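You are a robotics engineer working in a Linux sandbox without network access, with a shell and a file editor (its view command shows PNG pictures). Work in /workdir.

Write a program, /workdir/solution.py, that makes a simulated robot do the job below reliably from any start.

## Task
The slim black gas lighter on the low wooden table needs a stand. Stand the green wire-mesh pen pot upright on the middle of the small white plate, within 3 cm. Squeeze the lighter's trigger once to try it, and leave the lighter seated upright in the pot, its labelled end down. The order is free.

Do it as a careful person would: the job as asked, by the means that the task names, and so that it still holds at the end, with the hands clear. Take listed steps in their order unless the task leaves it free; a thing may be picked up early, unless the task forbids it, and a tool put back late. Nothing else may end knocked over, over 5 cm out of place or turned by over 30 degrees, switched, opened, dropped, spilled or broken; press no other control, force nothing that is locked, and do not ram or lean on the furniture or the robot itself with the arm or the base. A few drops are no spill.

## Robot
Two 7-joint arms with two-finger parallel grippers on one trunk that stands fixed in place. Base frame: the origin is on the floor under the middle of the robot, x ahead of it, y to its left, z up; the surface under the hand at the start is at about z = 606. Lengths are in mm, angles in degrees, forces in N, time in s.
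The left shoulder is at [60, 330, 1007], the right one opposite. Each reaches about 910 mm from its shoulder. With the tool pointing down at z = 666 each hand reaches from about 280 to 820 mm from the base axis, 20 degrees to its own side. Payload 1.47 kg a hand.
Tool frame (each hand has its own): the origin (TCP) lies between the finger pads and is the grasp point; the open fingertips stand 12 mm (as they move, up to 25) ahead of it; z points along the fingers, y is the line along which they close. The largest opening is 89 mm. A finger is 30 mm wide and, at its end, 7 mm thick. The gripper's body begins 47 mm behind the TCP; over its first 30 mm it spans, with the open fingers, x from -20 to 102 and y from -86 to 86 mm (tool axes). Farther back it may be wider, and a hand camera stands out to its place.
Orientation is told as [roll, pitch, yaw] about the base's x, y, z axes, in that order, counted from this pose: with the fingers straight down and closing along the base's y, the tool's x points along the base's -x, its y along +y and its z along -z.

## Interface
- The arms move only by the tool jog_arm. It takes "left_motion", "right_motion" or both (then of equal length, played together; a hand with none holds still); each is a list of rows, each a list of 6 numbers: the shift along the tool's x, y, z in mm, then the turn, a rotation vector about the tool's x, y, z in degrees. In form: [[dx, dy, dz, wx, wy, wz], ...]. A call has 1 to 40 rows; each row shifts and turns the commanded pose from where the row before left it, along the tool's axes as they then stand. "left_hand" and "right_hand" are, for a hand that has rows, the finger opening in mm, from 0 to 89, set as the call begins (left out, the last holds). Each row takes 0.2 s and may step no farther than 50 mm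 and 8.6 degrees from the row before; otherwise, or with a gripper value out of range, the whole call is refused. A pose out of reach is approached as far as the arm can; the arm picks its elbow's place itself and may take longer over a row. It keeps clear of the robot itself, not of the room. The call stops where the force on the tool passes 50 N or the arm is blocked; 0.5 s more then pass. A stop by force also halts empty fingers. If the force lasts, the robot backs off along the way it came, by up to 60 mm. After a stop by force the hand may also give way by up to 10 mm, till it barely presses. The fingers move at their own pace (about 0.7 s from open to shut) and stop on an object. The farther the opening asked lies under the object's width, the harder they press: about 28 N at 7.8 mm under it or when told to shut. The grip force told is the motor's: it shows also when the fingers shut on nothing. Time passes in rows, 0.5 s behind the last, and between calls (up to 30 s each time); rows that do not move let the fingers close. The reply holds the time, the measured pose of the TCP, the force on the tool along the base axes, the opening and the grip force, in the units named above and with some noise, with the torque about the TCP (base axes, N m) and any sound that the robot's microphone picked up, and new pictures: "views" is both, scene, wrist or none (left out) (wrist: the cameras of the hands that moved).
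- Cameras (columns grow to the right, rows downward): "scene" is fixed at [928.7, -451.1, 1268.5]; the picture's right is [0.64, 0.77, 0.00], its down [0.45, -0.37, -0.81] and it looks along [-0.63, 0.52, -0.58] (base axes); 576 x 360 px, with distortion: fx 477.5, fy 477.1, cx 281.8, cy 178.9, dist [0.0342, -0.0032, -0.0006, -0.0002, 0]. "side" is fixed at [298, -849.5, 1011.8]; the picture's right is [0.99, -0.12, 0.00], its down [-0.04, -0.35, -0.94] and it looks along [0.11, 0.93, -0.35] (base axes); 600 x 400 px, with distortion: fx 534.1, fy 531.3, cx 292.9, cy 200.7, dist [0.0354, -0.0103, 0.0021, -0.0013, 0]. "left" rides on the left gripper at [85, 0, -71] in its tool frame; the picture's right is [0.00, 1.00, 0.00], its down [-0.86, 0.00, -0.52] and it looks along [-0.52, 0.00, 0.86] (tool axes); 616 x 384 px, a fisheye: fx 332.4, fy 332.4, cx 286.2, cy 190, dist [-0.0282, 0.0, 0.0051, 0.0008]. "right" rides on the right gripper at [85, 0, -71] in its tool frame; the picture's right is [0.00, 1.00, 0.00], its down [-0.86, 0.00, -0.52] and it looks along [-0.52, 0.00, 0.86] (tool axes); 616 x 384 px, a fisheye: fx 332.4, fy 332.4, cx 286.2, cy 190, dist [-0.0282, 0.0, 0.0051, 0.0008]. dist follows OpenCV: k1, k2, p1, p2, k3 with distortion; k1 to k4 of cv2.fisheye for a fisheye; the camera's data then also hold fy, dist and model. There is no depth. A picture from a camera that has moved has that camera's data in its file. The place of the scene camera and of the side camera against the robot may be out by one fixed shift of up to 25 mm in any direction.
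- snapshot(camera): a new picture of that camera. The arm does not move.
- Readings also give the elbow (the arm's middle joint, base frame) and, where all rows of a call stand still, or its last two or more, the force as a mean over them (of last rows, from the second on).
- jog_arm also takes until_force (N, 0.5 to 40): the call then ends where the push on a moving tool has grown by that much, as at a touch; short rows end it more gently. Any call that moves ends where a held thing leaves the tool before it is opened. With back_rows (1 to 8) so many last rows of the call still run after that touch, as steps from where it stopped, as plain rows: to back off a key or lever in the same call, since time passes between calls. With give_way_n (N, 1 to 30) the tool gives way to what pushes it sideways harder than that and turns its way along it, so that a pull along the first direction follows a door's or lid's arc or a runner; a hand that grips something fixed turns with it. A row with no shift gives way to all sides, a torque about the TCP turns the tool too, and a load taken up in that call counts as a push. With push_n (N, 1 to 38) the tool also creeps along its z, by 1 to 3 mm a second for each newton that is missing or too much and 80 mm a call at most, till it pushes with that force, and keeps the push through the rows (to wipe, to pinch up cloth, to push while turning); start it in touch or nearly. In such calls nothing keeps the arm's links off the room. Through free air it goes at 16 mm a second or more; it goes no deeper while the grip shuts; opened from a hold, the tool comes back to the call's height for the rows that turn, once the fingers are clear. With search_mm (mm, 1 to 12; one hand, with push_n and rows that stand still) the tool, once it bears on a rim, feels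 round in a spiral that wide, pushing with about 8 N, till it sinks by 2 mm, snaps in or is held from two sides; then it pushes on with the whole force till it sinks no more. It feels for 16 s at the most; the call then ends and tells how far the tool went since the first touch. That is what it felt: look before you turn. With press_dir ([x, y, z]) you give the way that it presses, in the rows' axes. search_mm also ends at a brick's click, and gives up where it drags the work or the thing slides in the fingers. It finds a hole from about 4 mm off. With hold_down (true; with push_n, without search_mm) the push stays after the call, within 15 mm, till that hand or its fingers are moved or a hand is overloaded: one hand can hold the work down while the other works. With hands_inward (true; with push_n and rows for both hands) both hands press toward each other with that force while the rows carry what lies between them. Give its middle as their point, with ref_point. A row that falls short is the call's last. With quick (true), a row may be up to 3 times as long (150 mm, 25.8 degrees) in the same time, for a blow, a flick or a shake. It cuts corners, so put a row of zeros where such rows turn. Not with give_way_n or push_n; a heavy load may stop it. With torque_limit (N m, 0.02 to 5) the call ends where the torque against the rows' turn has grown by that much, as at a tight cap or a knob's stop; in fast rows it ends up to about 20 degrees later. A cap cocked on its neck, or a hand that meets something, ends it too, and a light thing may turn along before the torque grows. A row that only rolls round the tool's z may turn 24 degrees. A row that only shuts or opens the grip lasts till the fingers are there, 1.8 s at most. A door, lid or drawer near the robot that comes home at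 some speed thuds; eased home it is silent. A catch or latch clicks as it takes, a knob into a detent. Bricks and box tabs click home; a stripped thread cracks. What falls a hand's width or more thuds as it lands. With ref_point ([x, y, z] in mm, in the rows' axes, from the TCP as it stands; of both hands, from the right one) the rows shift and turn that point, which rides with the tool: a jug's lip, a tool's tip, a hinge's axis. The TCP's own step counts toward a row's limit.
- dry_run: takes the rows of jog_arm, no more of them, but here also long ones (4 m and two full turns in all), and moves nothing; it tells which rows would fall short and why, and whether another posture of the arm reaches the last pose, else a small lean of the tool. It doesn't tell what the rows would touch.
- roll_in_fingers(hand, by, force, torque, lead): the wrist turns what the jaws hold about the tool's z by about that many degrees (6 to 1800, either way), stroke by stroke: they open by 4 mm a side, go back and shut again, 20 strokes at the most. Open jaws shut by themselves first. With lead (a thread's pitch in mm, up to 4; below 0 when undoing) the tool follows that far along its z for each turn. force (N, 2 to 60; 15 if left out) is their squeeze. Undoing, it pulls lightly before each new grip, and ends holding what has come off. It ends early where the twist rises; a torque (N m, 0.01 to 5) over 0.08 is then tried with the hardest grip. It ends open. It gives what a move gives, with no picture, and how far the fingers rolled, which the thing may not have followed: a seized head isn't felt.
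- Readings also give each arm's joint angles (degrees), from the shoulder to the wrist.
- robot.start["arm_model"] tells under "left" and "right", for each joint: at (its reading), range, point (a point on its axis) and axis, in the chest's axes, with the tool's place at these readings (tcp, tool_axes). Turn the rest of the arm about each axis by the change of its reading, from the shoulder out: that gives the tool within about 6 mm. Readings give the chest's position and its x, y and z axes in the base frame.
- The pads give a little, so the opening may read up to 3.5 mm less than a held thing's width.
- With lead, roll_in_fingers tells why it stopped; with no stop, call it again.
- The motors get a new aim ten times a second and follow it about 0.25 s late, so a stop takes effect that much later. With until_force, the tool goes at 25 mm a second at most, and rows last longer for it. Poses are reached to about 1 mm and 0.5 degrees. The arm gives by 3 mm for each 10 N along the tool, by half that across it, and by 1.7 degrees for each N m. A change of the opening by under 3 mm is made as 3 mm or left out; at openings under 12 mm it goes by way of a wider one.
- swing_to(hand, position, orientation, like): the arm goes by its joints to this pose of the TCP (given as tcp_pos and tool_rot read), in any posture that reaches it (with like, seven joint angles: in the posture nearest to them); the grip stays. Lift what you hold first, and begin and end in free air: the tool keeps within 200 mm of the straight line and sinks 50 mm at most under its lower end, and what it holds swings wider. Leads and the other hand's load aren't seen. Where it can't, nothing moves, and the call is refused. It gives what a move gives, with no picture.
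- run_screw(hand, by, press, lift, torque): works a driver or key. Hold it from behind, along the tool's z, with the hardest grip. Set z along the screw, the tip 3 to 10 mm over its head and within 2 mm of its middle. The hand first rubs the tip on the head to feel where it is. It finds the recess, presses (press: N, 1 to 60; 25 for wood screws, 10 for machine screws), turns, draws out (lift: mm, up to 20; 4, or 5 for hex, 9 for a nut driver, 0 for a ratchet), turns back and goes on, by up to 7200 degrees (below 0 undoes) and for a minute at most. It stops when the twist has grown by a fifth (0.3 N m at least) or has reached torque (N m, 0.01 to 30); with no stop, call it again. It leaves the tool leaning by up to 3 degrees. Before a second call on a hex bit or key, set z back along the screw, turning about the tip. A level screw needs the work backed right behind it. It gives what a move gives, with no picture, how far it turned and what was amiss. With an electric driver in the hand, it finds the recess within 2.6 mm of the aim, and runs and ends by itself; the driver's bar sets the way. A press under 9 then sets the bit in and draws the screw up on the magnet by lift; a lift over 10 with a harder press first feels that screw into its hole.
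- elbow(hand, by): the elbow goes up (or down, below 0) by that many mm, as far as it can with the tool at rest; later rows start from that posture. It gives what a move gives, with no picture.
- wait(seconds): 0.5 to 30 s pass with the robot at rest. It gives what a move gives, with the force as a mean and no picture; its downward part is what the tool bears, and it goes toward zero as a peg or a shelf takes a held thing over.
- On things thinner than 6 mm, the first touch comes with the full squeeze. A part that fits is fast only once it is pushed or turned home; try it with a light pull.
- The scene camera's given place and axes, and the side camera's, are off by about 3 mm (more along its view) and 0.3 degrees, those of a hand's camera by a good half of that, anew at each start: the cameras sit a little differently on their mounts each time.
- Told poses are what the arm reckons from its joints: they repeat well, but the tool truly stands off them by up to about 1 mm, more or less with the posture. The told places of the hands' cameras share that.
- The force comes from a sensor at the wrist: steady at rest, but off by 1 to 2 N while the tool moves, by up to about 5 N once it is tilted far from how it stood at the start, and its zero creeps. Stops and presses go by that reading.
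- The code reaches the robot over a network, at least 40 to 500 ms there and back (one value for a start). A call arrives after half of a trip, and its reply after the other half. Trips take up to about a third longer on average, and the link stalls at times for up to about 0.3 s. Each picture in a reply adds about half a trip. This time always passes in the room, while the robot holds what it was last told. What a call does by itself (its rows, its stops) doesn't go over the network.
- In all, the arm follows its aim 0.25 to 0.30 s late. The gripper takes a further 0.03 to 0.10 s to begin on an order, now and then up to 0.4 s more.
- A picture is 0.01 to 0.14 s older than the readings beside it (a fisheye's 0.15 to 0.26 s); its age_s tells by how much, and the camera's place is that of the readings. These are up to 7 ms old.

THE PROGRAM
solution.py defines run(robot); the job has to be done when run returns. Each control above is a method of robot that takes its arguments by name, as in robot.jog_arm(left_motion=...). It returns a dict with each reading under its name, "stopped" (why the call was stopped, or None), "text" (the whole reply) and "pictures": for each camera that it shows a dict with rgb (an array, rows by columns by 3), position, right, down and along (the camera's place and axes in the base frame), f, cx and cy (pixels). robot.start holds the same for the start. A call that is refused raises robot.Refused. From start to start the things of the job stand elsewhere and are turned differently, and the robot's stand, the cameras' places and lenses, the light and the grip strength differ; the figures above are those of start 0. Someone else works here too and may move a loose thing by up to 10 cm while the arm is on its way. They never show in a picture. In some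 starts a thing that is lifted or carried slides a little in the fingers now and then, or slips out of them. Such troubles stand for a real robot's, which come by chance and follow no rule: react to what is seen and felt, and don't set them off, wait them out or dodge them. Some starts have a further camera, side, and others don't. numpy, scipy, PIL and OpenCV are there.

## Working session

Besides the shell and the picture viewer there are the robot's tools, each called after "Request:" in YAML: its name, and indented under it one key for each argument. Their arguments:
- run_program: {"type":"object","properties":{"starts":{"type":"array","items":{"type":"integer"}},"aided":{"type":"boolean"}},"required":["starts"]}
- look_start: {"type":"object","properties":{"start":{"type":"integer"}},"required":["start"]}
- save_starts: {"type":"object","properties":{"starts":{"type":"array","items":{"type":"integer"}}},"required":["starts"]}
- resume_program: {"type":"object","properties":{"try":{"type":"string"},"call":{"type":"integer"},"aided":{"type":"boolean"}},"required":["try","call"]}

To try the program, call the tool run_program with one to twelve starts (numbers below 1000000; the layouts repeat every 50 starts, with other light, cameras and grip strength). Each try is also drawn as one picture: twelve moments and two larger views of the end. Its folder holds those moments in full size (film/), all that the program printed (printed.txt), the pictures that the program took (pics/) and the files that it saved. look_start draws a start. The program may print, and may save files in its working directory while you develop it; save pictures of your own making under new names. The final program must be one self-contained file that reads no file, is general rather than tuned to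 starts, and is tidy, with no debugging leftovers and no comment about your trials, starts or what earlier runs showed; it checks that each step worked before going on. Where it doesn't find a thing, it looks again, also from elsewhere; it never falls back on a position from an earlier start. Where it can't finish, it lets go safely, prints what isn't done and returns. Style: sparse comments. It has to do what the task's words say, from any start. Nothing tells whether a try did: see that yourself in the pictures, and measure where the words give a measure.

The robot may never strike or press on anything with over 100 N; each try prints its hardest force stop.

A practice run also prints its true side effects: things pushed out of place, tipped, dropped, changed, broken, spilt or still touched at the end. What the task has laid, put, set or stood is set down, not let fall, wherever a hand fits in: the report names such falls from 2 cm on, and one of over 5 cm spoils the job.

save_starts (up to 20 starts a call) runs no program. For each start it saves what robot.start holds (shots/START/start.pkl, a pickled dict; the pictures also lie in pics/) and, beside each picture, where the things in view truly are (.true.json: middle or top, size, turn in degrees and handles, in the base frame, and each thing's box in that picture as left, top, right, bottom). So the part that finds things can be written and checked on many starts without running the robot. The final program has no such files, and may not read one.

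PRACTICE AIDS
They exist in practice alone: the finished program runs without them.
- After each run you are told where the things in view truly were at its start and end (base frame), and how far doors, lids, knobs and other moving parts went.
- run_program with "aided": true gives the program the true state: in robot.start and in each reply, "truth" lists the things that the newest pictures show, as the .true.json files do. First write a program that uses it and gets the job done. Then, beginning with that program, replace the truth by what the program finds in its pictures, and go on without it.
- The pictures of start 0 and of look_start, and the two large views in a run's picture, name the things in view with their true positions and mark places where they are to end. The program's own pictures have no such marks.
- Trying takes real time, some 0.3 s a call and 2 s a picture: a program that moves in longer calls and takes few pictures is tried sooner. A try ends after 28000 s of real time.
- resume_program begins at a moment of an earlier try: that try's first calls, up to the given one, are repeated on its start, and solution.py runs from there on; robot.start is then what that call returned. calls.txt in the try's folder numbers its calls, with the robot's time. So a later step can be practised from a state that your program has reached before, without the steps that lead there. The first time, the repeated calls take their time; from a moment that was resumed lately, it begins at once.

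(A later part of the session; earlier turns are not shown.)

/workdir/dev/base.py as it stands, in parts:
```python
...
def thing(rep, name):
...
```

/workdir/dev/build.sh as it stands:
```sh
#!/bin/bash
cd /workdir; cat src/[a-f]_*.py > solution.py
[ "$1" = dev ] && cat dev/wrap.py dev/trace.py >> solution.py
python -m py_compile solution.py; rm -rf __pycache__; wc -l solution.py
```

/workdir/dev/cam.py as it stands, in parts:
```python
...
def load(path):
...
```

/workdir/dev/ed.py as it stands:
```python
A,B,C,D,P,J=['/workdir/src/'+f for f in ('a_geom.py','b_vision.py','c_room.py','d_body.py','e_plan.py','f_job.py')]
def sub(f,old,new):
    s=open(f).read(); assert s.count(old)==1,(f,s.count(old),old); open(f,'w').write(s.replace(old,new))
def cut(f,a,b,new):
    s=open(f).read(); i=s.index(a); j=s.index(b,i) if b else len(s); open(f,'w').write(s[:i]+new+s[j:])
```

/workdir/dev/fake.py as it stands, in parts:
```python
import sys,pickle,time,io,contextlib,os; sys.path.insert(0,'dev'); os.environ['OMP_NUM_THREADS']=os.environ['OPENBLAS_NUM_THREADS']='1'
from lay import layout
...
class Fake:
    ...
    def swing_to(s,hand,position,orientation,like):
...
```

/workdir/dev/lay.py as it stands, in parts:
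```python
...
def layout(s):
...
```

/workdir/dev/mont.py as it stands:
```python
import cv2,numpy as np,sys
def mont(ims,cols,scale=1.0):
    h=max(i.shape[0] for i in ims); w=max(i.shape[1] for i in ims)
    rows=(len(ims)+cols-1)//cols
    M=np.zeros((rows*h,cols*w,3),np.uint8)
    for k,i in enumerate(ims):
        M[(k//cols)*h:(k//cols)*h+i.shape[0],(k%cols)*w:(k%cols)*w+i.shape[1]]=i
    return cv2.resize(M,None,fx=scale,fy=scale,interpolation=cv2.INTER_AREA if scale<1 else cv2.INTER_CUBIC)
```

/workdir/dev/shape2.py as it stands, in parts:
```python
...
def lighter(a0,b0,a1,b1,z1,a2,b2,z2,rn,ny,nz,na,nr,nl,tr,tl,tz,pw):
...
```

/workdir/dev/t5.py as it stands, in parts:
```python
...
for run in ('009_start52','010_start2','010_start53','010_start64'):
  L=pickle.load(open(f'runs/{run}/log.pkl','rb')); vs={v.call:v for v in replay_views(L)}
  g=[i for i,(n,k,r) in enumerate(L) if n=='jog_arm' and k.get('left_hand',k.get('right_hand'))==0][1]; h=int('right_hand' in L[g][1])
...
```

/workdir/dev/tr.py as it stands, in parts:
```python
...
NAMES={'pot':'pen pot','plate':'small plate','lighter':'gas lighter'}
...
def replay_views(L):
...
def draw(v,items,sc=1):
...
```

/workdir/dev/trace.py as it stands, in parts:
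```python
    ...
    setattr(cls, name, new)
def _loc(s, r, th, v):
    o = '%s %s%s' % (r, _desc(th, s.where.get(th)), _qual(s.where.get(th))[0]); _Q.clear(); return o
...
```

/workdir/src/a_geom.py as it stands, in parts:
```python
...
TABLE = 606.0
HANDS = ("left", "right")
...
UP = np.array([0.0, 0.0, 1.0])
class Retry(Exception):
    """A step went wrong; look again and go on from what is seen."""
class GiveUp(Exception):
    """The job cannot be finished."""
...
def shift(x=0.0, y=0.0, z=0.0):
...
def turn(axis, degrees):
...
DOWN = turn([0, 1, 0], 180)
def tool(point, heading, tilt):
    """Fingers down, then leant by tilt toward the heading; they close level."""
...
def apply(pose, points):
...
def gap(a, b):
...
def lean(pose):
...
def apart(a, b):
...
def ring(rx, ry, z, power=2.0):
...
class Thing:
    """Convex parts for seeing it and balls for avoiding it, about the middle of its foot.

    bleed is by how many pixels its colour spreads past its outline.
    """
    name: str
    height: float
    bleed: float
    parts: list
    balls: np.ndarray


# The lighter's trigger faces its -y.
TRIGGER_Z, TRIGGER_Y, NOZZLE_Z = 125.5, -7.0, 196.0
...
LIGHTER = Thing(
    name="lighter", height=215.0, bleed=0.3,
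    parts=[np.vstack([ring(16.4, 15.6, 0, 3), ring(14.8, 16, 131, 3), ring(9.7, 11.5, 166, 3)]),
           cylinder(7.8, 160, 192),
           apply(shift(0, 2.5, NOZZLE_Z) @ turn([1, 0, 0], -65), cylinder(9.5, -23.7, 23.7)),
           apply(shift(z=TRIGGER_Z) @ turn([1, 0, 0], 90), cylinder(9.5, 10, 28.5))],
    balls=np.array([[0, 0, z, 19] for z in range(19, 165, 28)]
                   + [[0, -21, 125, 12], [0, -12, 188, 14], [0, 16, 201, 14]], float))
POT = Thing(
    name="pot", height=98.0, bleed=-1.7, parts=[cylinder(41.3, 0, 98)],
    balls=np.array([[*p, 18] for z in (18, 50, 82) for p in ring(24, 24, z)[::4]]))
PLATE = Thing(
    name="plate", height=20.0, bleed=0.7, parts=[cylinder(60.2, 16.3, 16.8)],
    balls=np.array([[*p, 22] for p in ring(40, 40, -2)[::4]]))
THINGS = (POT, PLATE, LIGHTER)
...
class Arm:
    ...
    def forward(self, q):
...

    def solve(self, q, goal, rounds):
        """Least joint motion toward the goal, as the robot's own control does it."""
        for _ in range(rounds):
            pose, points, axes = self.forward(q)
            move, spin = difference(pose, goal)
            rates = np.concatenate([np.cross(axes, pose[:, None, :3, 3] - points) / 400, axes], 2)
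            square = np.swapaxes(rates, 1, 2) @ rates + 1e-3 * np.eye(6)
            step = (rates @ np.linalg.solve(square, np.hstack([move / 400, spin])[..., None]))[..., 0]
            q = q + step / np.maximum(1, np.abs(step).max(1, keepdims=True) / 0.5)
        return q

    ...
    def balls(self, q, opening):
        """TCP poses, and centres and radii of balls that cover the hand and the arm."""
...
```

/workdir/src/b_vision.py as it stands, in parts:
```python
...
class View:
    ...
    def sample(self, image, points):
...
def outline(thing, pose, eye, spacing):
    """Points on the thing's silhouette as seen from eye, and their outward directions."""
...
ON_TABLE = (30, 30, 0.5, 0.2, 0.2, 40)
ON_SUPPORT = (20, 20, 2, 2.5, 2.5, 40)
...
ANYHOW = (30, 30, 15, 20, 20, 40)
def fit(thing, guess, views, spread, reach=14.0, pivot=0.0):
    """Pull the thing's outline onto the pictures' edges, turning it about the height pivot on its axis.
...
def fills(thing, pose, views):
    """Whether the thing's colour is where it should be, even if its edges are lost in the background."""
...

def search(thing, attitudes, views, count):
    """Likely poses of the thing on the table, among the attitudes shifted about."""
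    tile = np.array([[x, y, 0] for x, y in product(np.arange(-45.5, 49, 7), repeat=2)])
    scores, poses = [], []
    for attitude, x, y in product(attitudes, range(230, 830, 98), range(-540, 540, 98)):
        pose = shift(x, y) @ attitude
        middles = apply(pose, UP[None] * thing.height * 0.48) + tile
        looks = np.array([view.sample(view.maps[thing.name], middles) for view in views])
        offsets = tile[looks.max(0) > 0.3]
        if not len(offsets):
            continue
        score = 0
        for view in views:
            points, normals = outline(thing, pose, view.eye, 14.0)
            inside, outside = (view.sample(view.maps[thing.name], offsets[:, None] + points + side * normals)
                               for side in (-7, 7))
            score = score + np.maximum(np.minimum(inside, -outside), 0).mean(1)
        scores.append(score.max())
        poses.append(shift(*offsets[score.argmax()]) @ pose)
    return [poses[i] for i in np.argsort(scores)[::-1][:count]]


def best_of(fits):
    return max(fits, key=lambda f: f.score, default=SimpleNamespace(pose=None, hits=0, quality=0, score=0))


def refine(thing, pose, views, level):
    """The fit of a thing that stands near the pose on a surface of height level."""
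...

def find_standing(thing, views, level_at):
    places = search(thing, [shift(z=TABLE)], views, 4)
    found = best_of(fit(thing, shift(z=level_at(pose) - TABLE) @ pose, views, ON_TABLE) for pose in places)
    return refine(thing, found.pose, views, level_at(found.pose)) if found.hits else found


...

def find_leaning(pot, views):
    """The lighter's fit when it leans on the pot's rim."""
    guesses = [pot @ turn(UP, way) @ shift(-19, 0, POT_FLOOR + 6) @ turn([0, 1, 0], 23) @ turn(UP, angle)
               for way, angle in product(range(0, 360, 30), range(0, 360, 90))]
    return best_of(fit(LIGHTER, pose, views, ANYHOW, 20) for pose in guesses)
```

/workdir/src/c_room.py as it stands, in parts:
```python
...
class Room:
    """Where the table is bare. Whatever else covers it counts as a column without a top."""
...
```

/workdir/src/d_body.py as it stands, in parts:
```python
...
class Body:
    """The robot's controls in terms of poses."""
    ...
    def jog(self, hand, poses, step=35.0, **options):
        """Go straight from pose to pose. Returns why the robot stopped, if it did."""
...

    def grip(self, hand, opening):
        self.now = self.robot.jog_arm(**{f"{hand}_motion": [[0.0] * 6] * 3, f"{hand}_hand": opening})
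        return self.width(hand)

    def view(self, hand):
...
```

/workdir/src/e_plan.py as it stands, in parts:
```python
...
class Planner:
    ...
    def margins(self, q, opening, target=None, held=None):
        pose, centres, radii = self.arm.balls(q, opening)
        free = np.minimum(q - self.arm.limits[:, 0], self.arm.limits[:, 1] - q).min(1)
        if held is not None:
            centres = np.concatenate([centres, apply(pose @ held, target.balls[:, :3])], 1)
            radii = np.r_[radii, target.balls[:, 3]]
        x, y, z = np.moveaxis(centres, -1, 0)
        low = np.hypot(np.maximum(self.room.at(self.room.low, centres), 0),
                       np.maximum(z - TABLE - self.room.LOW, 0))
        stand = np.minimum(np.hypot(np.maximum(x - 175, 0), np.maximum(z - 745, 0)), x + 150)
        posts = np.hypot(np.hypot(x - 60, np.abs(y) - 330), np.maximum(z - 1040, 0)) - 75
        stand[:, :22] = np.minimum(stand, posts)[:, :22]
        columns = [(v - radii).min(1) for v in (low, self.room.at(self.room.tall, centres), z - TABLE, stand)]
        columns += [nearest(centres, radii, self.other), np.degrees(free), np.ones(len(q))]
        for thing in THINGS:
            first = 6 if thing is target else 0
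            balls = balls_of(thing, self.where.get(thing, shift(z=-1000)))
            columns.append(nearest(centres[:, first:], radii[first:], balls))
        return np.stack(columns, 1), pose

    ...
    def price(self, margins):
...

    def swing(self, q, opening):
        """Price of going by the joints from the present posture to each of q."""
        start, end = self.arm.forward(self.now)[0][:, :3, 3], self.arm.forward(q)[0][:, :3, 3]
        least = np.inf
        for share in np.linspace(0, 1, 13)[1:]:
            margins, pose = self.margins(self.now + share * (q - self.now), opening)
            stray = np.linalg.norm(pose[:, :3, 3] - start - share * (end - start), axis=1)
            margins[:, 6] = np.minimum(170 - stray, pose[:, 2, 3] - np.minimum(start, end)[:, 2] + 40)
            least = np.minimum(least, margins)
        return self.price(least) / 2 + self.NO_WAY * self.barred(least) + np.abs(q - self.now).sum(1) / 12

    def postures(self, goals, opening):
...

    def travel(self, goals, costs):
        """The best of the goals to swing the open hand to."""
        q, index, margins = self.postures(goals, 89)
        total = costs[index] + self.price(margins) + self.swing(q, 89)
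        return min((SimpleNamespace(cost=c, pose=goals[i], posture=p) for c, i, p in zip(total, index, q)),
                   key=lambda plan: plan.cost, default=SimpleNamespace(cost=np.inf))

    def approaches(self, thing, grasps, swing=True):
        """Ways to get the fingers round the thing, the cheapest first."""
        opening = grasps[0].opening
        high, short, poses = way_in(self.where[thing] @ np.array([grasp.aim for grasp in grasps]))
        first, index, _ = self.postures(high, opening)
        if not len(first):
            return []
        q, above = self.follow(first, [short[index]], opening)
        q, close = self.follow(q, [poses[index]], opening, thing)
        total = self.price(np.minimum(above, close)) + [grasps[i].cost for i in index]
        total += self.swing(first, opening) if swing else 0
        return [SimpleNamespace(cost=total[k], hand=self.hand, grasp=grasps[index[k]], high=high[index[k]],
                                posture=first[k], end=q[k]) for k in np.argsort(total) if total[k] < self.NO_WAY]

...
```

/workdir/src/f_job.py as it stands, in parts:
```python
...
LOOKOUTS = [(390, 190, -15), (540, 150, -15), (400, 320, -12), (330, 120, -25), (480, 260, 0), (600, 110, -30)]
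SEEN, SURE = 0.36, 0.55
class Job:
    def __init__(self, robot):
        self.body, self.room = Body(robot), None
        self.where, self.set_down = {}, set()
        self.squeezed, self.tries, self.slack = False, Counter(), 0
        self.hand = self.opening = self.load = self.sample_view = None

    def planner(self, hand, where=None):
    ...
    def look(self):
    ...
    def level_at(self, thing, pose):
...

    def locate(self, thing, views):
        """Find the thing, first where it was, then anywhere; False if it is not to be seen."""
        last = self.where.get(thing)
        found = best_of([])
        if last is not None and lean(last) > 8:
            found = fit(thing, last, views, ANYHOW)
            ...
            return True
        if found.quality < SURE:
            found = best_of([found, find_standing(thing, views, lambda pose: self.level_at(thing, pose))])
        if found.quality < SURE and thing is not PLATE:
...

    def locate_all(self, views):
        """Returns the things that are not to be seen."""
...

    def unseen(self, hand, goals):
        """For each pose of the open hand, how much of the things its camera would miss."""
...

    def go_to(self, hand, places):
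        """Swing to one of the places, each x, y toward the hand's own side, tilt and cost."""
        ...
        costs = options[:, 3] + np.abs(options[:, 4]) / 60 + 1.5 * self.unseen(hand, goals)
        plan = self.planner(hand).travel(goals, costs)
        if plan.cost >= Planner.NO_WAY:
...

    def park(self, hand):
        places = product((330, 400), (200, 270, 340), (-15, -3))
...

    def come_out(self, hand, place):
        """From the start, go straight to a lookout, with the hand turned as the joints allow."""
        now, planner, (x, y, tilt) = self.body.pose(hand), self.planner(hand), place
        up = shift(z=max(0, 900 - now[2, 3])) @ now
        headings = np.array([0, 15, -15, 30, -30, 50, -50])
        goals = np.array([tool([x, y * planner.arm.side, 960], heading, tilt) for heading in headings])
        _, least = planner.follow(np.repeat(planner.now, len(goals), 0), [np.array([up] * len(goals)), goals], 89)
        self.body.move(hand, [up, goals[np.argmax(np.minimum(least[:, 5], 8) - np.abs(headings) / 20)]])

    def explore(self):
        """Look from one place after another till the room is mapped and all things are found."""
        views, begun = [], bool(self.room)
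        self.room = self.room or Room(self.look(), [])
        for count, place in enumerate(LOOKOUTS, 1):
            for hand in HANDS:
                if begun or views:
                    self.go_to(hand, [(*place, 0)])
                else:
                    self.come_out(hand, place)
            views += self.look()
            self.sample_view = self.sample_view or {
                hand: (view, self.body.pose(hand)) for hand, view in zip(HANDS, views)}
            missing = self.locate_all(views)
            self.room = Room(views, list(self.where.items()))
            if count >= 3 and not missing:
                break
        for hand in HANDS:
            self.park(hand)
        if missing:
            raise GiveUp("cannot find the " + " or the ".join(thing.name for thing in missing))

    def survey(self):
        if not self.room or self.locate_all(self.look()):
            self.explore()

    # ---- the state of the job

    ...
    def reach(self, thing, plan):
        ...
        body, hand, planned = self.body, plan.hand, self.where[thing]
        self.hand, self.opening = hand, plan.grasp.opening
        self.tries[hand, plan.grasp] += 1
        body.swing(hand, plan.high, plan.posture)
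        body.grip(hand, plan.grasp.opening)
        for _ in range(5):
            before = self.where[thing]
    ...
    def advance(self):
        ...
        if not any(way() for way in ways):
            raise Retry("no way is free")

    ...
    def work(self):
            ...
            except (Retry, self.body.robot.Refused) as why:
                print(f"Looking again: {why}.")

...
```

```bash
cd /workdir && python - <<'E'
exec(open('dev/ed.py').read())
cut(P,"    def travel(","    def approaches(","""    def travel(self, goals, costs):
        \"\"\"Ways to swing the open hand to one of the goals, the cheapest first.\"\"\"
        q, index, margins = self.postures(goals, 89)
        total = costs[index] + self.price(margins) + self.swing(q, 89)
        return [(goals[index[k]], q[k]) for k in np.argsort(total) if total[k] < self.NO_WAY]

    def draw_in(self, goals):
        \"\"\"As travel, in a room not yet seen: the arm shall not go farther ahead, out or down than it is.\"\"\"
        q, index = self.arm.postures(goals, self.now)
        free = self.arm.free(q)
        good = (sum(gap(self.arm.forward(q)[0], goals[index])) < 1) & (free > 3)
        q, index, extents = q[good], index[good], []
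        for share in np.linspace(0, 1, 25):
            _, centres, radii = self.arm.balls(self.now + share * (q - self.now), 89)
            extents.append((centres * [1, self.arm.side, -1] + radii[:, None]).max(1))
        beyond = np.maximum(np.max(extents, 0) - np.maximum(extents[0], [560, 460, -900]), 0).sum(1)
        total = beyond + np.maximum(extents[-1][:, 1], 460) / 4 + 3 * np.abs(q - self.now).sum(1) + 30 / free[good]
        return [(goals[index[k]], q[k]) for k in np.argsort(total)]

""")
sub(P,"""        free = np.minimum(q - self.arm.limits[:, 0], self.arm.limits[:, 1] - q).min(1)
""","")
sub(P,"np.degrees(free), np.ones(len(q))]","self.arm.free(q), np.ones(len(q))]")
sub(A,"""    def solve(self, q, goal, rounds):""","""    def free(self, q):
        \"\"\"Degrees left to the nearest joint limit.\"\"\"
        return np.degrees(np.minimum(q - self.limits[:, 0], self.limits[:, 1] - q).min(1))

    def solve(self, q, goal, rounds):""")
cut(D,"    def swing(","    def grip(","""    def swing(self, hand, ways):
        \"\"\"Go by the joints to the first pose and posture that the robot accepts; False if there is none.\"\"\"
        for pose, posture in ways[:8]:
            angles = Rotation.from_matrix((pose @ DOWN)[:3, :3]).as_euler("xyz", degrees=True)
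            try:
                self.now = self.robot.swing_to(hand=hand, position=pose[:3, 3].tolist(),
                                               orientation=angles.tolist(), like=np.degrees(posture).tolist())
            except self.robot.Refused:
                continue
            if self.now["stopped"]:
                raise Retry(f"the {hand} arm's swing was stopped: {self.now['stopped']}")
            return True
        return False

""")
cut(J,"        plan = self.planner(hand).travel(goals, costs)","    def park(","""        return self.body.swing(hand, self.planner(hand).travel(goals, costs))

""")
cut(J,"    def come_out(","    # ---- the state of the job","""    def come_out(self, hand, place):
        \"\"\"Leave the start, where the arm may be close to things not yet seen, for the first lookout.\"\"\"
        now, side, (x, y, tilt) = self.body.pose(hand), self.body.arms[hand].side, place
        if now[2, 3] < 895:
            self.body.jog(hand, [shift(z=900 - now[2, 3]) @ now])
        goals = np.array([tool([x + ahead, y * side, 965], heading, tilt)
                          for ahead, heading in product((0, 50), (0, 15, -15, 30, -30, 50, -50))])
        self.body.swing(hand, self.planner(hand).draw_in(goals))

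    def explore(self):
        \"\"\"Look from one place after another till the room is mapped and all things are found.\"\"\"
        views, self.mapped = [], False
        for count, place in enumerate(LOOKOUTS, 1):
            for hand in HANDS:
                if self.room:
                    self.go_to(hand, [(*place, 0)])
                else:
                    self.come_out(hand, place)
            views += self.look()
            self.sample_view = self.sample_view or {
                hand: (view, self.body.pose(hand)) for hand, view in zip(HANDS, views)}
            missing = self.locate_all(views)
            self.room = Room(views, list(self.where.items()))
            if count >= 3 and not missing:
                break
        self.mapped = True
        for hand in HANDS:
            self.park(hand)
        if missing:
            raise GiveUp("cannot find the " + " or the ".join(thing.name for thing in missing))

    def survey(self):
        if not self.mapped or self.locate_all(self.look()):
            self.explore()

""")
sub(J,"self.body, self.room = Body(robot), None","self.body, self.room, self.mapped = Body(robot), None, False")
sub(J,"""        self.hand, self.opening = hand, plan.grasp.opening
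        self.tries[hand, plan.grasp] += 1
        body.swing(hand, plan.high, plan.posture)
""","""        self.hand, self.opening = hand, plan.grasp.opening
        self.tries[hand, plan.grasp] += 1
        if not body.swing(hand, [(plan.high, plan.posture)]):
            raise Retry(f"the {hand} arm cannot swing over the {thing.name}")
""")
E
cat > dev/t9.py <<'E'
# start postures and the first move: clearances in the box model
exec(open('dev/fake.py').read().rsplit("if __name__",1)[0])
ALL=[*range(30),*range(50,80),*range(100,130)]
def clear(r,h,q):
    _,c,rad=r.arms[h].balls(q,89); c=c[0]; out={}
    for k,(lo,hi,_) in r.box.items():
        d=np.linalg.norm(np.maximum(np.maximum(lo-c,c-hi),0),axis=1)-rad; out[k]=d.min()
    return out
if __name__=='__main__':
  r=Fake(66); print(clear(r,'left',np.radians([[-65.5, 30.4, 95.4, 118.5, -25.7, 75.7, -138.4]]))['wall'])
  mv=[]
  for n in ALL:
    r=Fake(n); d=r.d; c0={k:min(clear(r,h,r.q[h])[k] for h in HANDS) for k in r.box}; q0=dict(r.q)
    job=Job(r)
    for h in HANDS: job.come_out(h,LOOKOUTS[0])
    c1=clear(r,'left',r.q['left'])['wall']; mv+=[np.degrees(np.abs(r.q[h]-q0[h]).max()) for h in HANDS]
    bad=['%s %d>%d'%(k,c0.get(k,99),v) for k,v in r.clear.items() if v<25 and v<c0.get(k,99)-1]
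    if bad or c1<25 or max(mv[-2:])>120: print(n,np.round(r.off),'L',np.int32(d['left_tcp_pos']),np.int32(d['left_joint angles']),'->',np.int32(np.degrees(r.q['left'][0])),*bad,'end %d'%c1,np.int32(mv[-2:]))
  print(np.percentile(mv,[50,90,100]))
E
python dev/t9.py | sed 's/  */ /g'
```

```text
-16.644347901627157
63 [0. 0.] L [351 173 856] [ 60 -19 -33 153 -15 44 -139] -> [ 49 -2 -33 117 6 76 -150] wall 19>-1 end 81 [35 39]
107 [50. 50.] L [301 249 862] [ 44 -40 -28 166 -22 52 -144] -> [ 49 -2 -33 117 6 76 -150] wall 6>-4 end 131 [48 25]
113 [0. 0.] L [348 178 862] [ 54 -21 -27 154 -13 44 -142] -> [ 49 -2 -33 117 6 76 -150] wall 18>1 end 81 [36 23]
119 [50. 0.] L [352 171 867] [ 61 -21 -33 152 -16 46 -138] -> [ 47 -4 -32 120 8 74 -137] wall 12>-2 end 71 [32 73]
126 [ 0. -50.] L [343 189 871] [ 32 -22 -6 155 -3 46 -150] -> [ 15 -10 2 127 8 76 -150] wall -8>-16 end 26 [29 29]
[34.39718159 56.75543336 83.36235831]
```

```bash
cd /workdir && python - <<'E'
exec(open('dev/ed.py').read())
sub(J,"""        if now[2, 3] < 895:
            self.body.jog(hand, [shift(z=900 - now[2, 3]) @ now])
        goals = np.array([tool([x + ahead, y * side, 965], heading, tilt)
                          for ahead, heading in product((0, 50), (0, 15, -15, 30, -30, 50, -50))])
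""","""        goals = np.array([tool([x + ahead, y * side, 965], heading, tilt)
                          for ahead, heading in product((0, 50), (0, 15, -15, 30, -30, 50, -50))])
        if now[2, 3] < 895 and apart(now, goals[0]) > 150:
            self.body.jog(hand, [shift(z=900 - now[2, 3]) @ now])
""")
E
python dev/t9.py | sed 's/  */ /g'; python - <<'E'
import sys; sys.path.insert(0,'/workdir/dev')
from lay import *
for n in [*range(30),*range(50,80),*range(100,130)]:
    d,T,off=layout(n)
    if d['right_tcp_pos'][1]<-400: print(n,np.int32(d['right_tcp_pos']),off,end='; ')
E
```

```text
-16.644347901627157
[34.71765633 56.75543336 83.36235831]
4 [ 320 -633  937] [0. 0.]; 19 [ 519 -750  907] [50.  0.]; 51 [ 302 -648  936] [0. 0.]; 54 [ 320 -634  892] [0. 0.]; 58 [ 335 -620  871] [-50.  50.]; 62 [ 300 -650  888] [0. 0.]; 67 [ 463 -652  975] [0. 0.]; 75 [ 314 -639  876] [0. 0.]; 101 [ 302 -648  912] [0. 0.]; 103 [ 353 -602  871] [0. 0.]; 104 [ 320 -633  919] [0. 0.]; 106 [ 299 -650  900] [0. 0.]; 116 [ 323 -631  893] [0. 0.]; 119 [ 520 -749  896] [50.  0.]; 124 [ 319 -635  866] [0. 0.]; 
```

```bash
cd /workdir && cat dev/tr.py; grep -n "snapshot" runs/012_start55/calls.txt | tail -16 | head -4; python dev/pv.py lighter 012_start55:89 012_start55:90
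```

```text
import sys,pickle,json,glob,time; sys.path.insert(0,'dev')
from mont import *
from lay import layout
for f in ('a_geom','b_vision','c_room','d_body'): exec(open(f'src/{f}.py').read())
NAMES={'pot':'pen pot','plate':'small plate','lighter':'gas lighter'}
def truepose(th,t):
    return shift(*t['centre'][:2],t['foot_top_z'][0])@turn(UP,t['yaw'])@shift(y=-2 if th is LIGHTER else 0)
def replay_views(L):
    class R: start=L[0][2]
    b=Body(R); out=[]
    for i,(n,kw,rep) in enumerate(L):
        if isinstance(rep,str): continue
        if n=='snapshot':
            b.robot=SimpleNamespace(snapshot=lambda camera:rep); v=b.view(kw['camera']); v.rgb=rep['pictures'][kw['camera']]['rgb']; v.call=i; v.hand=kw['camera']; v.truth=rep.get('truth'); v.tcp=b.pose(v.hand); out.append(v)
        else: b.now=rep
    return out
def showroom(room,off):
    im=np.zeros(room.tall.shape+(3,),np.uint8); im[:]=(60,110,160); im[room.low<=0]=(150,150,0); im[room.tall<=0]=(200,200,200)
    im=cv2.resize(im,None,fx=2,fy=2,interpolation=cv2.INTER_NEAREST)
    P=lambda x,y:(int((y+off[1]+900)/2.5),int((x+off[0]+300)/2.5))
    for x0,y0,x1,y1 in ((608,350,1008,525),(630,-367,1000,-112),(740,157,896,293),(270,-640,1050,537)): cv2.rectangle(im,P(x0,y0),P(x1,y1),(0,0,255),1)
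    cv2.circle(im,P(477,-500),22,(0,0,255),1); cv2.circle(im,P(869,10),38,(0,0,255),1)
    return im[130:,60:-60]
def draw(v,items,sc=1):
    im=np.ascontiguousarray(v.rgb[:,:,::-1]).copy(); im[~v.open]=im[~v.open]//2+[70,0,70]
    im=cv2.resize(im,None,fx=sc,fy=sc,interpolation=cv2.INTER_CUBIC)
    for th,T in items:
        if T is None: continue
        p,n=outline(th,T,v.eye,3.)
        for u in (v.project(p)+.5)*sc-.5: cv2.circle(im,(int(u[0]*8),int(u[1]*8)),6,(0,255,255),-1,cv2.LINE_AA,3)
    return im
if __name__=='__main__':
    L=pickle.load(open('runs/008_start60/log.pkl','rb')); vs=replay_views(L); d,T,off=layout(10)
    placed=[(th,truepose(th,T[NAMES[th.name]])) for th in THINGS]
    ims=[showroom(Room(vs[:2],[]),off)]+[showroom(Room(vs[:n],placed),off) for n in (2,4,6)]
    for s in (11,19,28,3,7,18,23,26):
        d,T,off=layout(s); placed=[(th,truepose(th,T[NAMES[th.name]])) for th in THINGS]
        vs=replay_views([('start',{},d)]+[('snapshot',{'camera':h},d) for h in HANDS]); ims.append(showroom(Room(vs,placed),off))
    cv2.imwrite('v/a.png',mont(ims,4,0.6))
80:80 170.8 s snapshot
81:81 171.4 s snapshot
89:89 190.6 s snapshot
90:90 191.2 s snapshot
```

View /workdir/v/a.png

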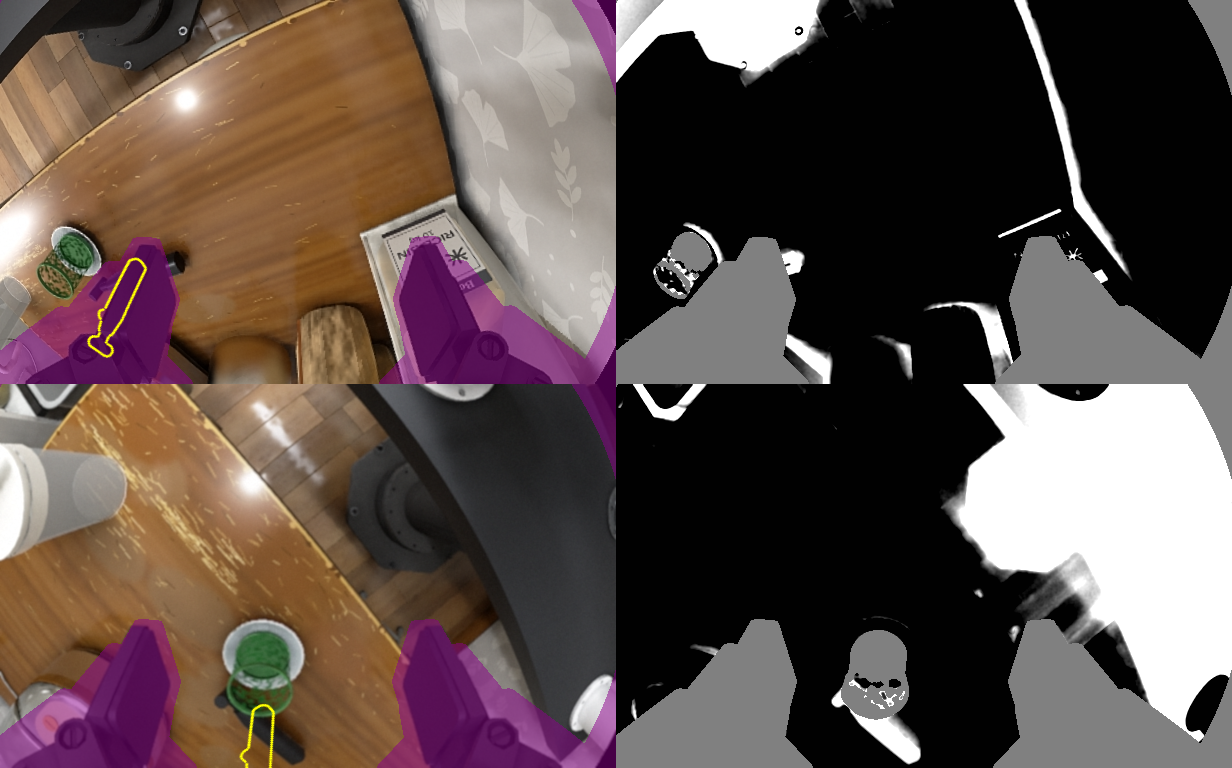

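```bash
cd /workdir && cat > dev/t10.py <<'E'
# false matches
import os; os.environ['OMP_NUM_THREADS']=os.environ['OPENBLAS_NUM_THREADS']='1'
exec(open('dev/tr.py').read().split("if __name__")[0]); cv2.setNumThreads(1)
def ringf(pose,views,R=85):
    pts=ring(R,R,TABLE)+[*pose[:2,3],0]; looks=sum(v.sample(v.maps['table'],pts) for v in views)
    return np.mean(looks>0.2),np.sum(looks>0.2)/(np.sum(looks!=0)+4)
def sets():
    if sys.argv[1]=='s':
        for s in [*range(50,80),*range(100,130)]:
            d,T,off=layout(s); yield 's%d'%s,replay_views([('start',{},d)]+[('snapshot',{'camera':h},d) for h in HANDS]),T
    else:
        for f in sorted(glob.glob('runs/0[01][0-9]*/log.pkl'))[-13:]:
            vs=replay_views(pickle.load(open(f,'rb')))[2:]
            for a,b in zip(vs[::2],vs[1::2]):
                if min(a.tcp[2,3],b.tcp[2,3])>950:
                    yield f[5:16]+':%d'%a.call,[a,b],{t['name']:t for v in (a,b) for t in v.truth or [] if 'centre' in t}
tr={t:[] for t in THINGS}; n=0
for name,vs,T in sets():
    n+=1
    for th in THINGS:
        if NAMES[th.name] not in T: continue
        c=np.array(T[NAMES[th.name]]['centre']); seen=[]
        for p in search(th,[shift(z=TABLE)],vs,5):
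            f=fit(th,p,vs,ON_TABLE); d=np.hypot(*(f.pose[:2,3]-c[:2]))
            if f.quality<.3 or f.hits<25 or any(apart(f.pose,o)<20 for o in seen): continue
            seen.append(f.pose)
            if d>60: print(name,th.name,np.int32(f.pose[:2,3]),'q%.2f h%d ring %.2f %.2f'%(f.quality,f.hits,*ringf(f.pose,vs)))
            elif d<15: tr[th].append(ringf(f.pose,vs))
for th in THINGS: print(th.name,n,len(tr[th]),np.round(np.percentile(tr[th],[0,5,50],axis=0).T,2).tolist())
E
(python dev/t10.py s > v/o1.txt 2>&1 & python dev/t10.py r > v/o2.txt 2>&1; wait); cat v/o1.txt v/o2.txt | tail -60
```

```text
s57 lighter [296 -80] q0.45 h36 ring 0.31 0.28
s63 lighter [242 272] q0.41 h27 ring 0.41 0.65
s64 lighter [695 301] q0.39 h103 ring 0.59 0.56
s65 lighter [239 -12] q0.36 h28 ring 0.41 0.62
s74 lighter [240   8] q0.32 h25 ring 0.47 0.71
s79 lighter [490  53] q0.46 h64 ring 0.81 0.76
s103 lighter [ 247 -345] q0.36 h30 ring 0.56 0.75
s103 lighter [ 247 -424] q0.35 h26 ring 0.47 0.71
s105 lighter [688 446] q0.37 h90 ring 0.28 0.26
s118 lighter [872 373] q0.31 h63 ring 0.16 0.14
s119 lighter [725 262] q0.52 h50 ring 0.81 0.72
s120 lighter [798 264] q0.56 h79 ring 0.25 0.22
s122 lighter [ 243 -110] q0.41 h29 ring 0.53 0.77
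s122 lighter [241 -73] q0.32 h27 ring 0.47 0.68
s126 lighter [244 256] q0.44 h25 ring 0.41 0.65
pot 60 45 [[0.0, 0.38, 0.69], [0.0, 0.42, 0.69]]
plate 60 50 [[0.38, 0.48, 0.88], [0.63, 0.67, 0.86]]
lighter 60 53 [[0.5, 0.63, 0.81], [0.58, 0.66, 0.83]]
008_start60:11 lighter [634 490] q0.42 h38 ring 0.12 0.17
009_start52:71 lighter [834 333] q0.31 h36 ring 0.12 0.11
009_start52:91 lighter [837 332] q0.38 h44 ring 0.16 0.14
010_start2/:43 lighter [825 333] q0.33 h39 ring 0.19 0.17
010_start53:9 lighter [709 380] q0.42 h37 ring 0.25 0.24
010_start53:13 plate [656 408] q0.33 h25 ring 0.50 0.57
010_start53:40 lighter [698 328] q0.31 h78 ring 0.47 0.43
010_start53:40 lighter [815 314] q0.46 h60 ring 0.12 0.12
010_start64:13 lighter [694 299] q0.30 h72 ring 0.56 0.55
010_start64:13 lighter [745 385] q0.44 h47 ring 0.28 0.26
010_start64:40 lighter [716 324] q0.37 h91 ring 0.50 0.44
010_start64:40 lighter [822 313] q0.45 h60 ring 0.19 0.20
011_start10:43 lighter [630 490] q0.40 h52 ring 0.09 0.09
011_start18:13 lighter [871 386] q0.32 h39 ring 0.09 0.12
011_start18:73 lighter [ 616 -114] q0.40 h55 ring 0.81 0.79
011_start18:99 lighter [ 621 -115] q0.58 h76 ring 0.88 0.88
011_start2/:49 lighter [822 333] q0.33 h39 ring 0.19 0.17
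011_start2/:75 lighter [831 333] q0.33 h39 ring 0.12 0.12
011_start2/:92 lighter [827 334] q0.33 h39 ring 0.12 0.12
011_start24:52 lighter [821 314] q0.42 h55 ring 0.16 0.18
011_start27:13 lighter [739 387] q0.64 h70 ring 0.28 0.27
011_start28:78 lighter [879 387] q0.32 h45 ring 0.09 0.10
011_start28:123 lighter [880 383] q0.32 h49 ring 0.19 0.20
012_start55:5 lighter [657 415] q0.63 h73 ring 0.50 0.46
012_start55:39 lighter [865 318] q0.62 h69 ring 0.12 0.15
012_start55:66 lighter [864 318] q0.59 h68 ring 0.09 0.11
012_start55:89 lighter [851 319] q0.50 h58 ring 0.22 0.26
012_start55:91 lighter [852 319] q0.49 h57 ring 0.22 0.26
012_start55:93 lighter [851 319] q0.50 h58 ring 0.22 0.26
012_start55:95 lighter [851 319] q0.50 h58 ring 0.22 0.26
012_start55:97 lighter [851 319] q0.50 h58 ring 0.22 0.26
012_start55:99 lighter [851 319] q0.50 h58 ring 0.22 0.26
012_start55:101 lighter [851 319] q0.50 h58 ring 0.22 0.26
pot 89 86 [[0.12, 0.34, 0.67], [0.2, 0.4, 0.67]]
plate 89 40 [[0.06, 0.34, 0.78], [0.11, 0.52, 0.85]]
lighter 89 80 [[0.38, 0.47, 0.75], [0.48, 0.57, 0.71]]
```

```bash
cd /workdir && python - <<'E'
exec(open('dev/ed.py').read())
sub(B,'''def search(thing, attitudes, views, count):
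    """Likely poses of the thing on the table, among the attitudes shifted about."""
''','''def amid_table(point, views):
    looks = sum(view.sample(view.maps["table"], ring(85, 85, TABLE) + point * [1, 1, 0]) for view in views)
    return np.sum(looks > 0.2) > 0.35 * (np.count_nonzero(looks) + 4)


def search(thing, attitudes, views, count, near):
    """Likely poses of the thing on the table, among the attitudes shifted about; within 150 mm of near, if given."""
''')
sub(B,'''        offsets = tile[looks.max(0) > 0.3]
''','''        close = near is None or np.linalg.norm((middles - near[:3, 3])[:, :2], axis=1) < 150
        offsets = tile[(looks.max(0) > 0.3) & close]
''')
sub(B,'''        scores.append(score.max())
        poses.append(shift(*offsets[score.argmax()]) @ pose)
''','''        best = offsets[score.argmax()]
        # Dark gaps in the clutter look much like the lighter.
        if thing is not LIGHTER or amid_table(middles.mean(0) + best, views):
            scores.append(score.max())
            poses.append(shift(*best) @ pose)
''')
cut(B,"def find_standing(","def find_leaning(",'''def find_standing(thing, views, near, level_at):
    places = search(thing, [shift(z=TABLE)], views, 5, near)
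    found = best_of(fit(thing, shift(z=level_at(pose) - TABLE) @ pose, views, ON_TABLE) for pose in places)
    return refine(thing, found.pose, views, level_at(found.pose)) if found.hits else found


def find_lying(thing, views, near):
    rests = [shift(z=TABLE + height) @ turn([0, 1, 0], tilt) @ turn(UP, roll) for roll, tilt, height in thing.rests]
    attitudes = [turn(UP, angle) @ shift(-thing.height / 2) @ rest for angle in range(0, 360, 15) for rest in rests[:2]]
    found = best_of(fit(thing, pose, views, ON_SUPPORT, 20) for pose in search(thing, attitudes, views, 8, near))
    if not found.hits:
        return found
    foot, axis = found.pose[:3, 3], found.pose[:3, 2]
    heading = shift(*foot[:2]) @ turn(UP, np.degrees(np.arctan2(axis[1], axis[0])))
    ends = (heading, heading @ shift(thing.height) @ turn(UP, 180))
    return best_of(fit(thing, end @ rest, views, ON_SUPPORT, 20) for end, rest in product(ends, rests))


''')
sub(A,'''    bleed is by how many pixels its colour spreads past its outline.
''','''    bleed is by how many pixels its colour spreads past its outline; rests are the ways it can lie,
    each as its roll, its lean and the height of its foot.
''')
sub(A,'''    balls: np.ndarray

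''','''    balls: np.ndarray
    rests: tuple = ()

''')
sub(A,'''[0, 16, 201, 14]], float))''','''[0, 16, 201, 14]], float),
    rests=((0, 90, 16.4), (180, 90, 16.4), (90, 84, 15.6), (270, 86, 15.6)))''')
sub(A,'''for p in ring(24, 24, z)[::4]]))''','''for p in ring(24, 24, z)[::4]]),
    rests=((0, 90, 41.3),))''')
cut(J,"    def locate(self","    def unseen(",'''    def seek(self, thing, views, near, known):
        """The best fit of the thing, if that is not the known one: standing elsewhere, or fallen."""
        found = best_of([known, find_standing(thing, views, near, partial(self.level_at, thing))])
        if found.quality >= SURE or thing is PLATE:
            return found
        fallen = [find_lying(thing, views, near)]
        if found.hits:
            fallen.append(fit(thing, found.pose, views, ANYHOW, 20))
        if thing is LIGHTER and POT in self.where:
            fallen.append(find_leaning(self.where[POT], views))
        fallen = best_of(f for f in fallen if f.quality > max(0.5, 1.3 * found.quality) and lean(f.pose) > 8)
        return fallen if fallen.hits else found

    def locate(self, thing, views, anywhere=False):
        """Find the thing near where it was, or anywhere; False if it is not to be seen."""
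        last, found, there = self.where.get(thing), best_of([]), False
        if last is not None:
            found = (fit(thing, last, views, ANYHOW) if lean(last) > 8
                     else refine(thing, last, views, self.level_at(thing, last)))
            there = found.quality >= SURE or fills(thing, last, views)
        if anywhere or not there:
            found = self.seek(thing, views, None if anywhere else last, found)
        if found.quality >= SEEN and found.hits >= 30:
            self.where[thing] = found.pose
            return True
        return there

    def locate_all(self, views, anywhere=False):
        """Returns the things that are not to be seen."""
        return [thing for thing in (PLATE, POT, LIGHTER) if not self.locate(thing, views, anywhere)]

''')
sub(J,"missing = self.locate_all(views)","missing = self.locate_all(views, anywhere=True)")
sub(J,'''            raise Retry("no way is free")''','''            self.mapped = False
            raise Retry("no way is free")''')
E
sed -i 's/def _loc(s, r, th, v):/def _loc(s, r, th, v, *a):/' dev/trace.py
cat > dev/t11.py <<'E'
import os; os.environ['OMP_NUM_THREADS']=os.environ['OPENBLAS_NUM_THREADS']='1'
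exec(open('dev/tr.py').read().split("if __name__")[0]); cv2.setNumThreads(1)
run=sys.argv[1]; V={v.call:v for v in replay_views(pickle.load(open(f'runs/{run}/log.pkl','rb')))}
ims=[]
for a in sys.argv[2:]:
    vs=[V[int(c)] for c in a.split(',')]; T={t['name']:t for v in vs for t in v.truth or [] if 'centre' in t}['gas lighter']; print(T['centre'],T['tilt'])
    for nm,fn in (('standing',lambda:find_standing(LIGHTER,vs,None,lambda p:TABLE)),('lying',lambda:find_lying(LIGHTER,vs,None))):
        t=time.time(); f=fn()
        if f.hits: print(nm,np.round(apply(f.pose,np.array([[0,2,107.5]]))[0]),'lean %.0f y-up %.2f q%.2f h%d %.1fs'%(lean(f.pose),f.pose[2,1],f.quality,f.hits,time.time()-t))
    ims+=[draw(v,[(LIGHTER,f.pose)]) for v in vs]
cv2.imwrite('v/a.png',mont(ims,2,1.0))
E
python dev/t11.py 012_start55 89,90
```

```text
[566.0, -50.0, 637.0] 84
standing [810. 323. 714.] lean 0 y-up 0.00 q0.43 h51 0.5s
lying [569. -50. 635.] lean 84 y-up 0.99 q0.62 h90 5.3s
```

```bash
cd /workdir && python - <<'E'
exec(open('dev/ed.py').read())
cut(B,"def amid_table(","def search(",'''def likely(thing, pose, views):
    """Dark gaps in the clutter look much like the lighter, but have little bare table round them."""
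    points = ring(85, 85, TABLE) + apply(pose, UP[None] * thing.height / 2) * [1, 1, 0]
    looks = sum(view.sample(view.maps["table"], points) for view in views)
    return thing is not LIGHTER or np.sum(looks > 0.2) > 0.35 * (np.count_nonzero(looks) + 4)


''')
cut(B,"        best = offsets[score.argmax()]","def best_of(",'''        found.append((score.max(), shift(*offsets[score.argmax()]) @ pose))
    found.sort(key=lambda entry: -entry[0])
    return [pose for _, pose in found if likely(thing, pose, views)][:count]


''')
sub(B,"    scores, poses = [], []\n","    found = []\n")
sub(B,'''    found = best_of(fit(thing, shift(z=level_at(pose) - TABLE) @ pose, views, ON_TABLE) for pose in places)
''','''    fits = [fit(thing, shift(z=level_at(pose) - TABLE) @ pose, views, ON_TABLE) for pose in places]
    found = best_of(f for f in fits if likely(thing, f.pose, views))
''')
E
python dev/t11.py 012_start55 89,90; (timeout 560 python dev/ev.py llie,llean 50 66 > v/o1.txt 2>&1 & timeout 560 python dev/ev.py pmove,dmove,pdrop 126 63  > v/o2.txt 2>&1; wait); cat v/o1.txt v/o2.txt | sed 's/Looking again: //g; s/the lighter is not where it was/LW/g; s/clicks/c/' | cut -c1-260
```

```text
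[566.0, -50.0, 637.0] 84
standing [810. 323. 714.] lean 0 y-up 0.00 q0.43 h51 0.5s
lying [569. -50. 635.] lean 84 y-up 0.99 q0.62 h90 5.1s
50 pR15/4 lL30/9 lL15/57 lL0/1 lL62/3 | err 0 0 c 1 t268 cpu54 jm0 lJ7@196 bin 13@0/b4 beaker 8@0/b17 wall 9@0/b22 sack -3@160/b14 kettle 20@178/b34 llie the lighter has slipped out of the fingers. no way is free. no way is free. OK 
66 pR0/1 lL15/2 lL30/3 lL15/2 lL51/3 | err 0 1 c 1 t188 cpu30 jm12  wall 4@0/b22 llie the lighter has slipped out of the fingers. OK 
50 pR15/4 lL30/9 lL23/2 lL52/4 | err 0 1 c 1 t148 cpu24 jm9  bin 13@0/b4 beaker 8@0/b17 wall 9@0/b22 llean the lighter has slipped out of the fingers. OK 
66 pR0/1 lL15/2 lL32/2 lL44/3 lL52/2 | err 0 0 c 1 t169 cpu25 jm12  wall 4@0/b22 llean the lighter has slipped out of the fingers. the fingers did not shut on the lighter. OK 
126 pL0/1 pL0/1 lL0/1 lL52/3 | err 0 0 c 1 t136 cpu19 jm9  wall -8@0/b23 pmove the pot is not where it was. OK 
63 pL0/1 pL0/1 lL0/3 lL52/3 | err 0 0 c 1 t139 cpu19 jm11  wall 19@0/b23 pmove the pot is not where it was. OK 
126 pL0/1 lL15/3 lL62/6 | err 0 0 c 1 t131 cpu18 jm9  bin 21@126/b1 wall -8@0/b23 dmove OK 
63 pL0/1 lL0/3 lL52/3 | err 0 1 c 1 t123 cpu17 jm11  wall 19@0/b23 dmove OK 
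126 pL0/1 pL0/1 lL0/2 lL52/3 | err 0 0 c 1 t144 cpu21 jm9  wall -8@0/b23 pdrop the pot has slipped out of the fingers. OK 
63 pL0/1 pL0/1 lL0/3 lL52/3 | err 0 0 c 1 t145 cpu20 jm11  wall 19@0/b23 pdrop the pot has slipped out of the fingers. OK 
```

```bash
cd /workdir && sed -i 's/> 0.35 \* (np.count_nonzero/> 0.4 * (np.count_nonzero/' src/b_vision.py && dev/build.sh dev && cat dev/hook.py >> solution.py && python -m py_compile solution.py; rm -rf __pycache__
```

```text
1304 solution.py
```

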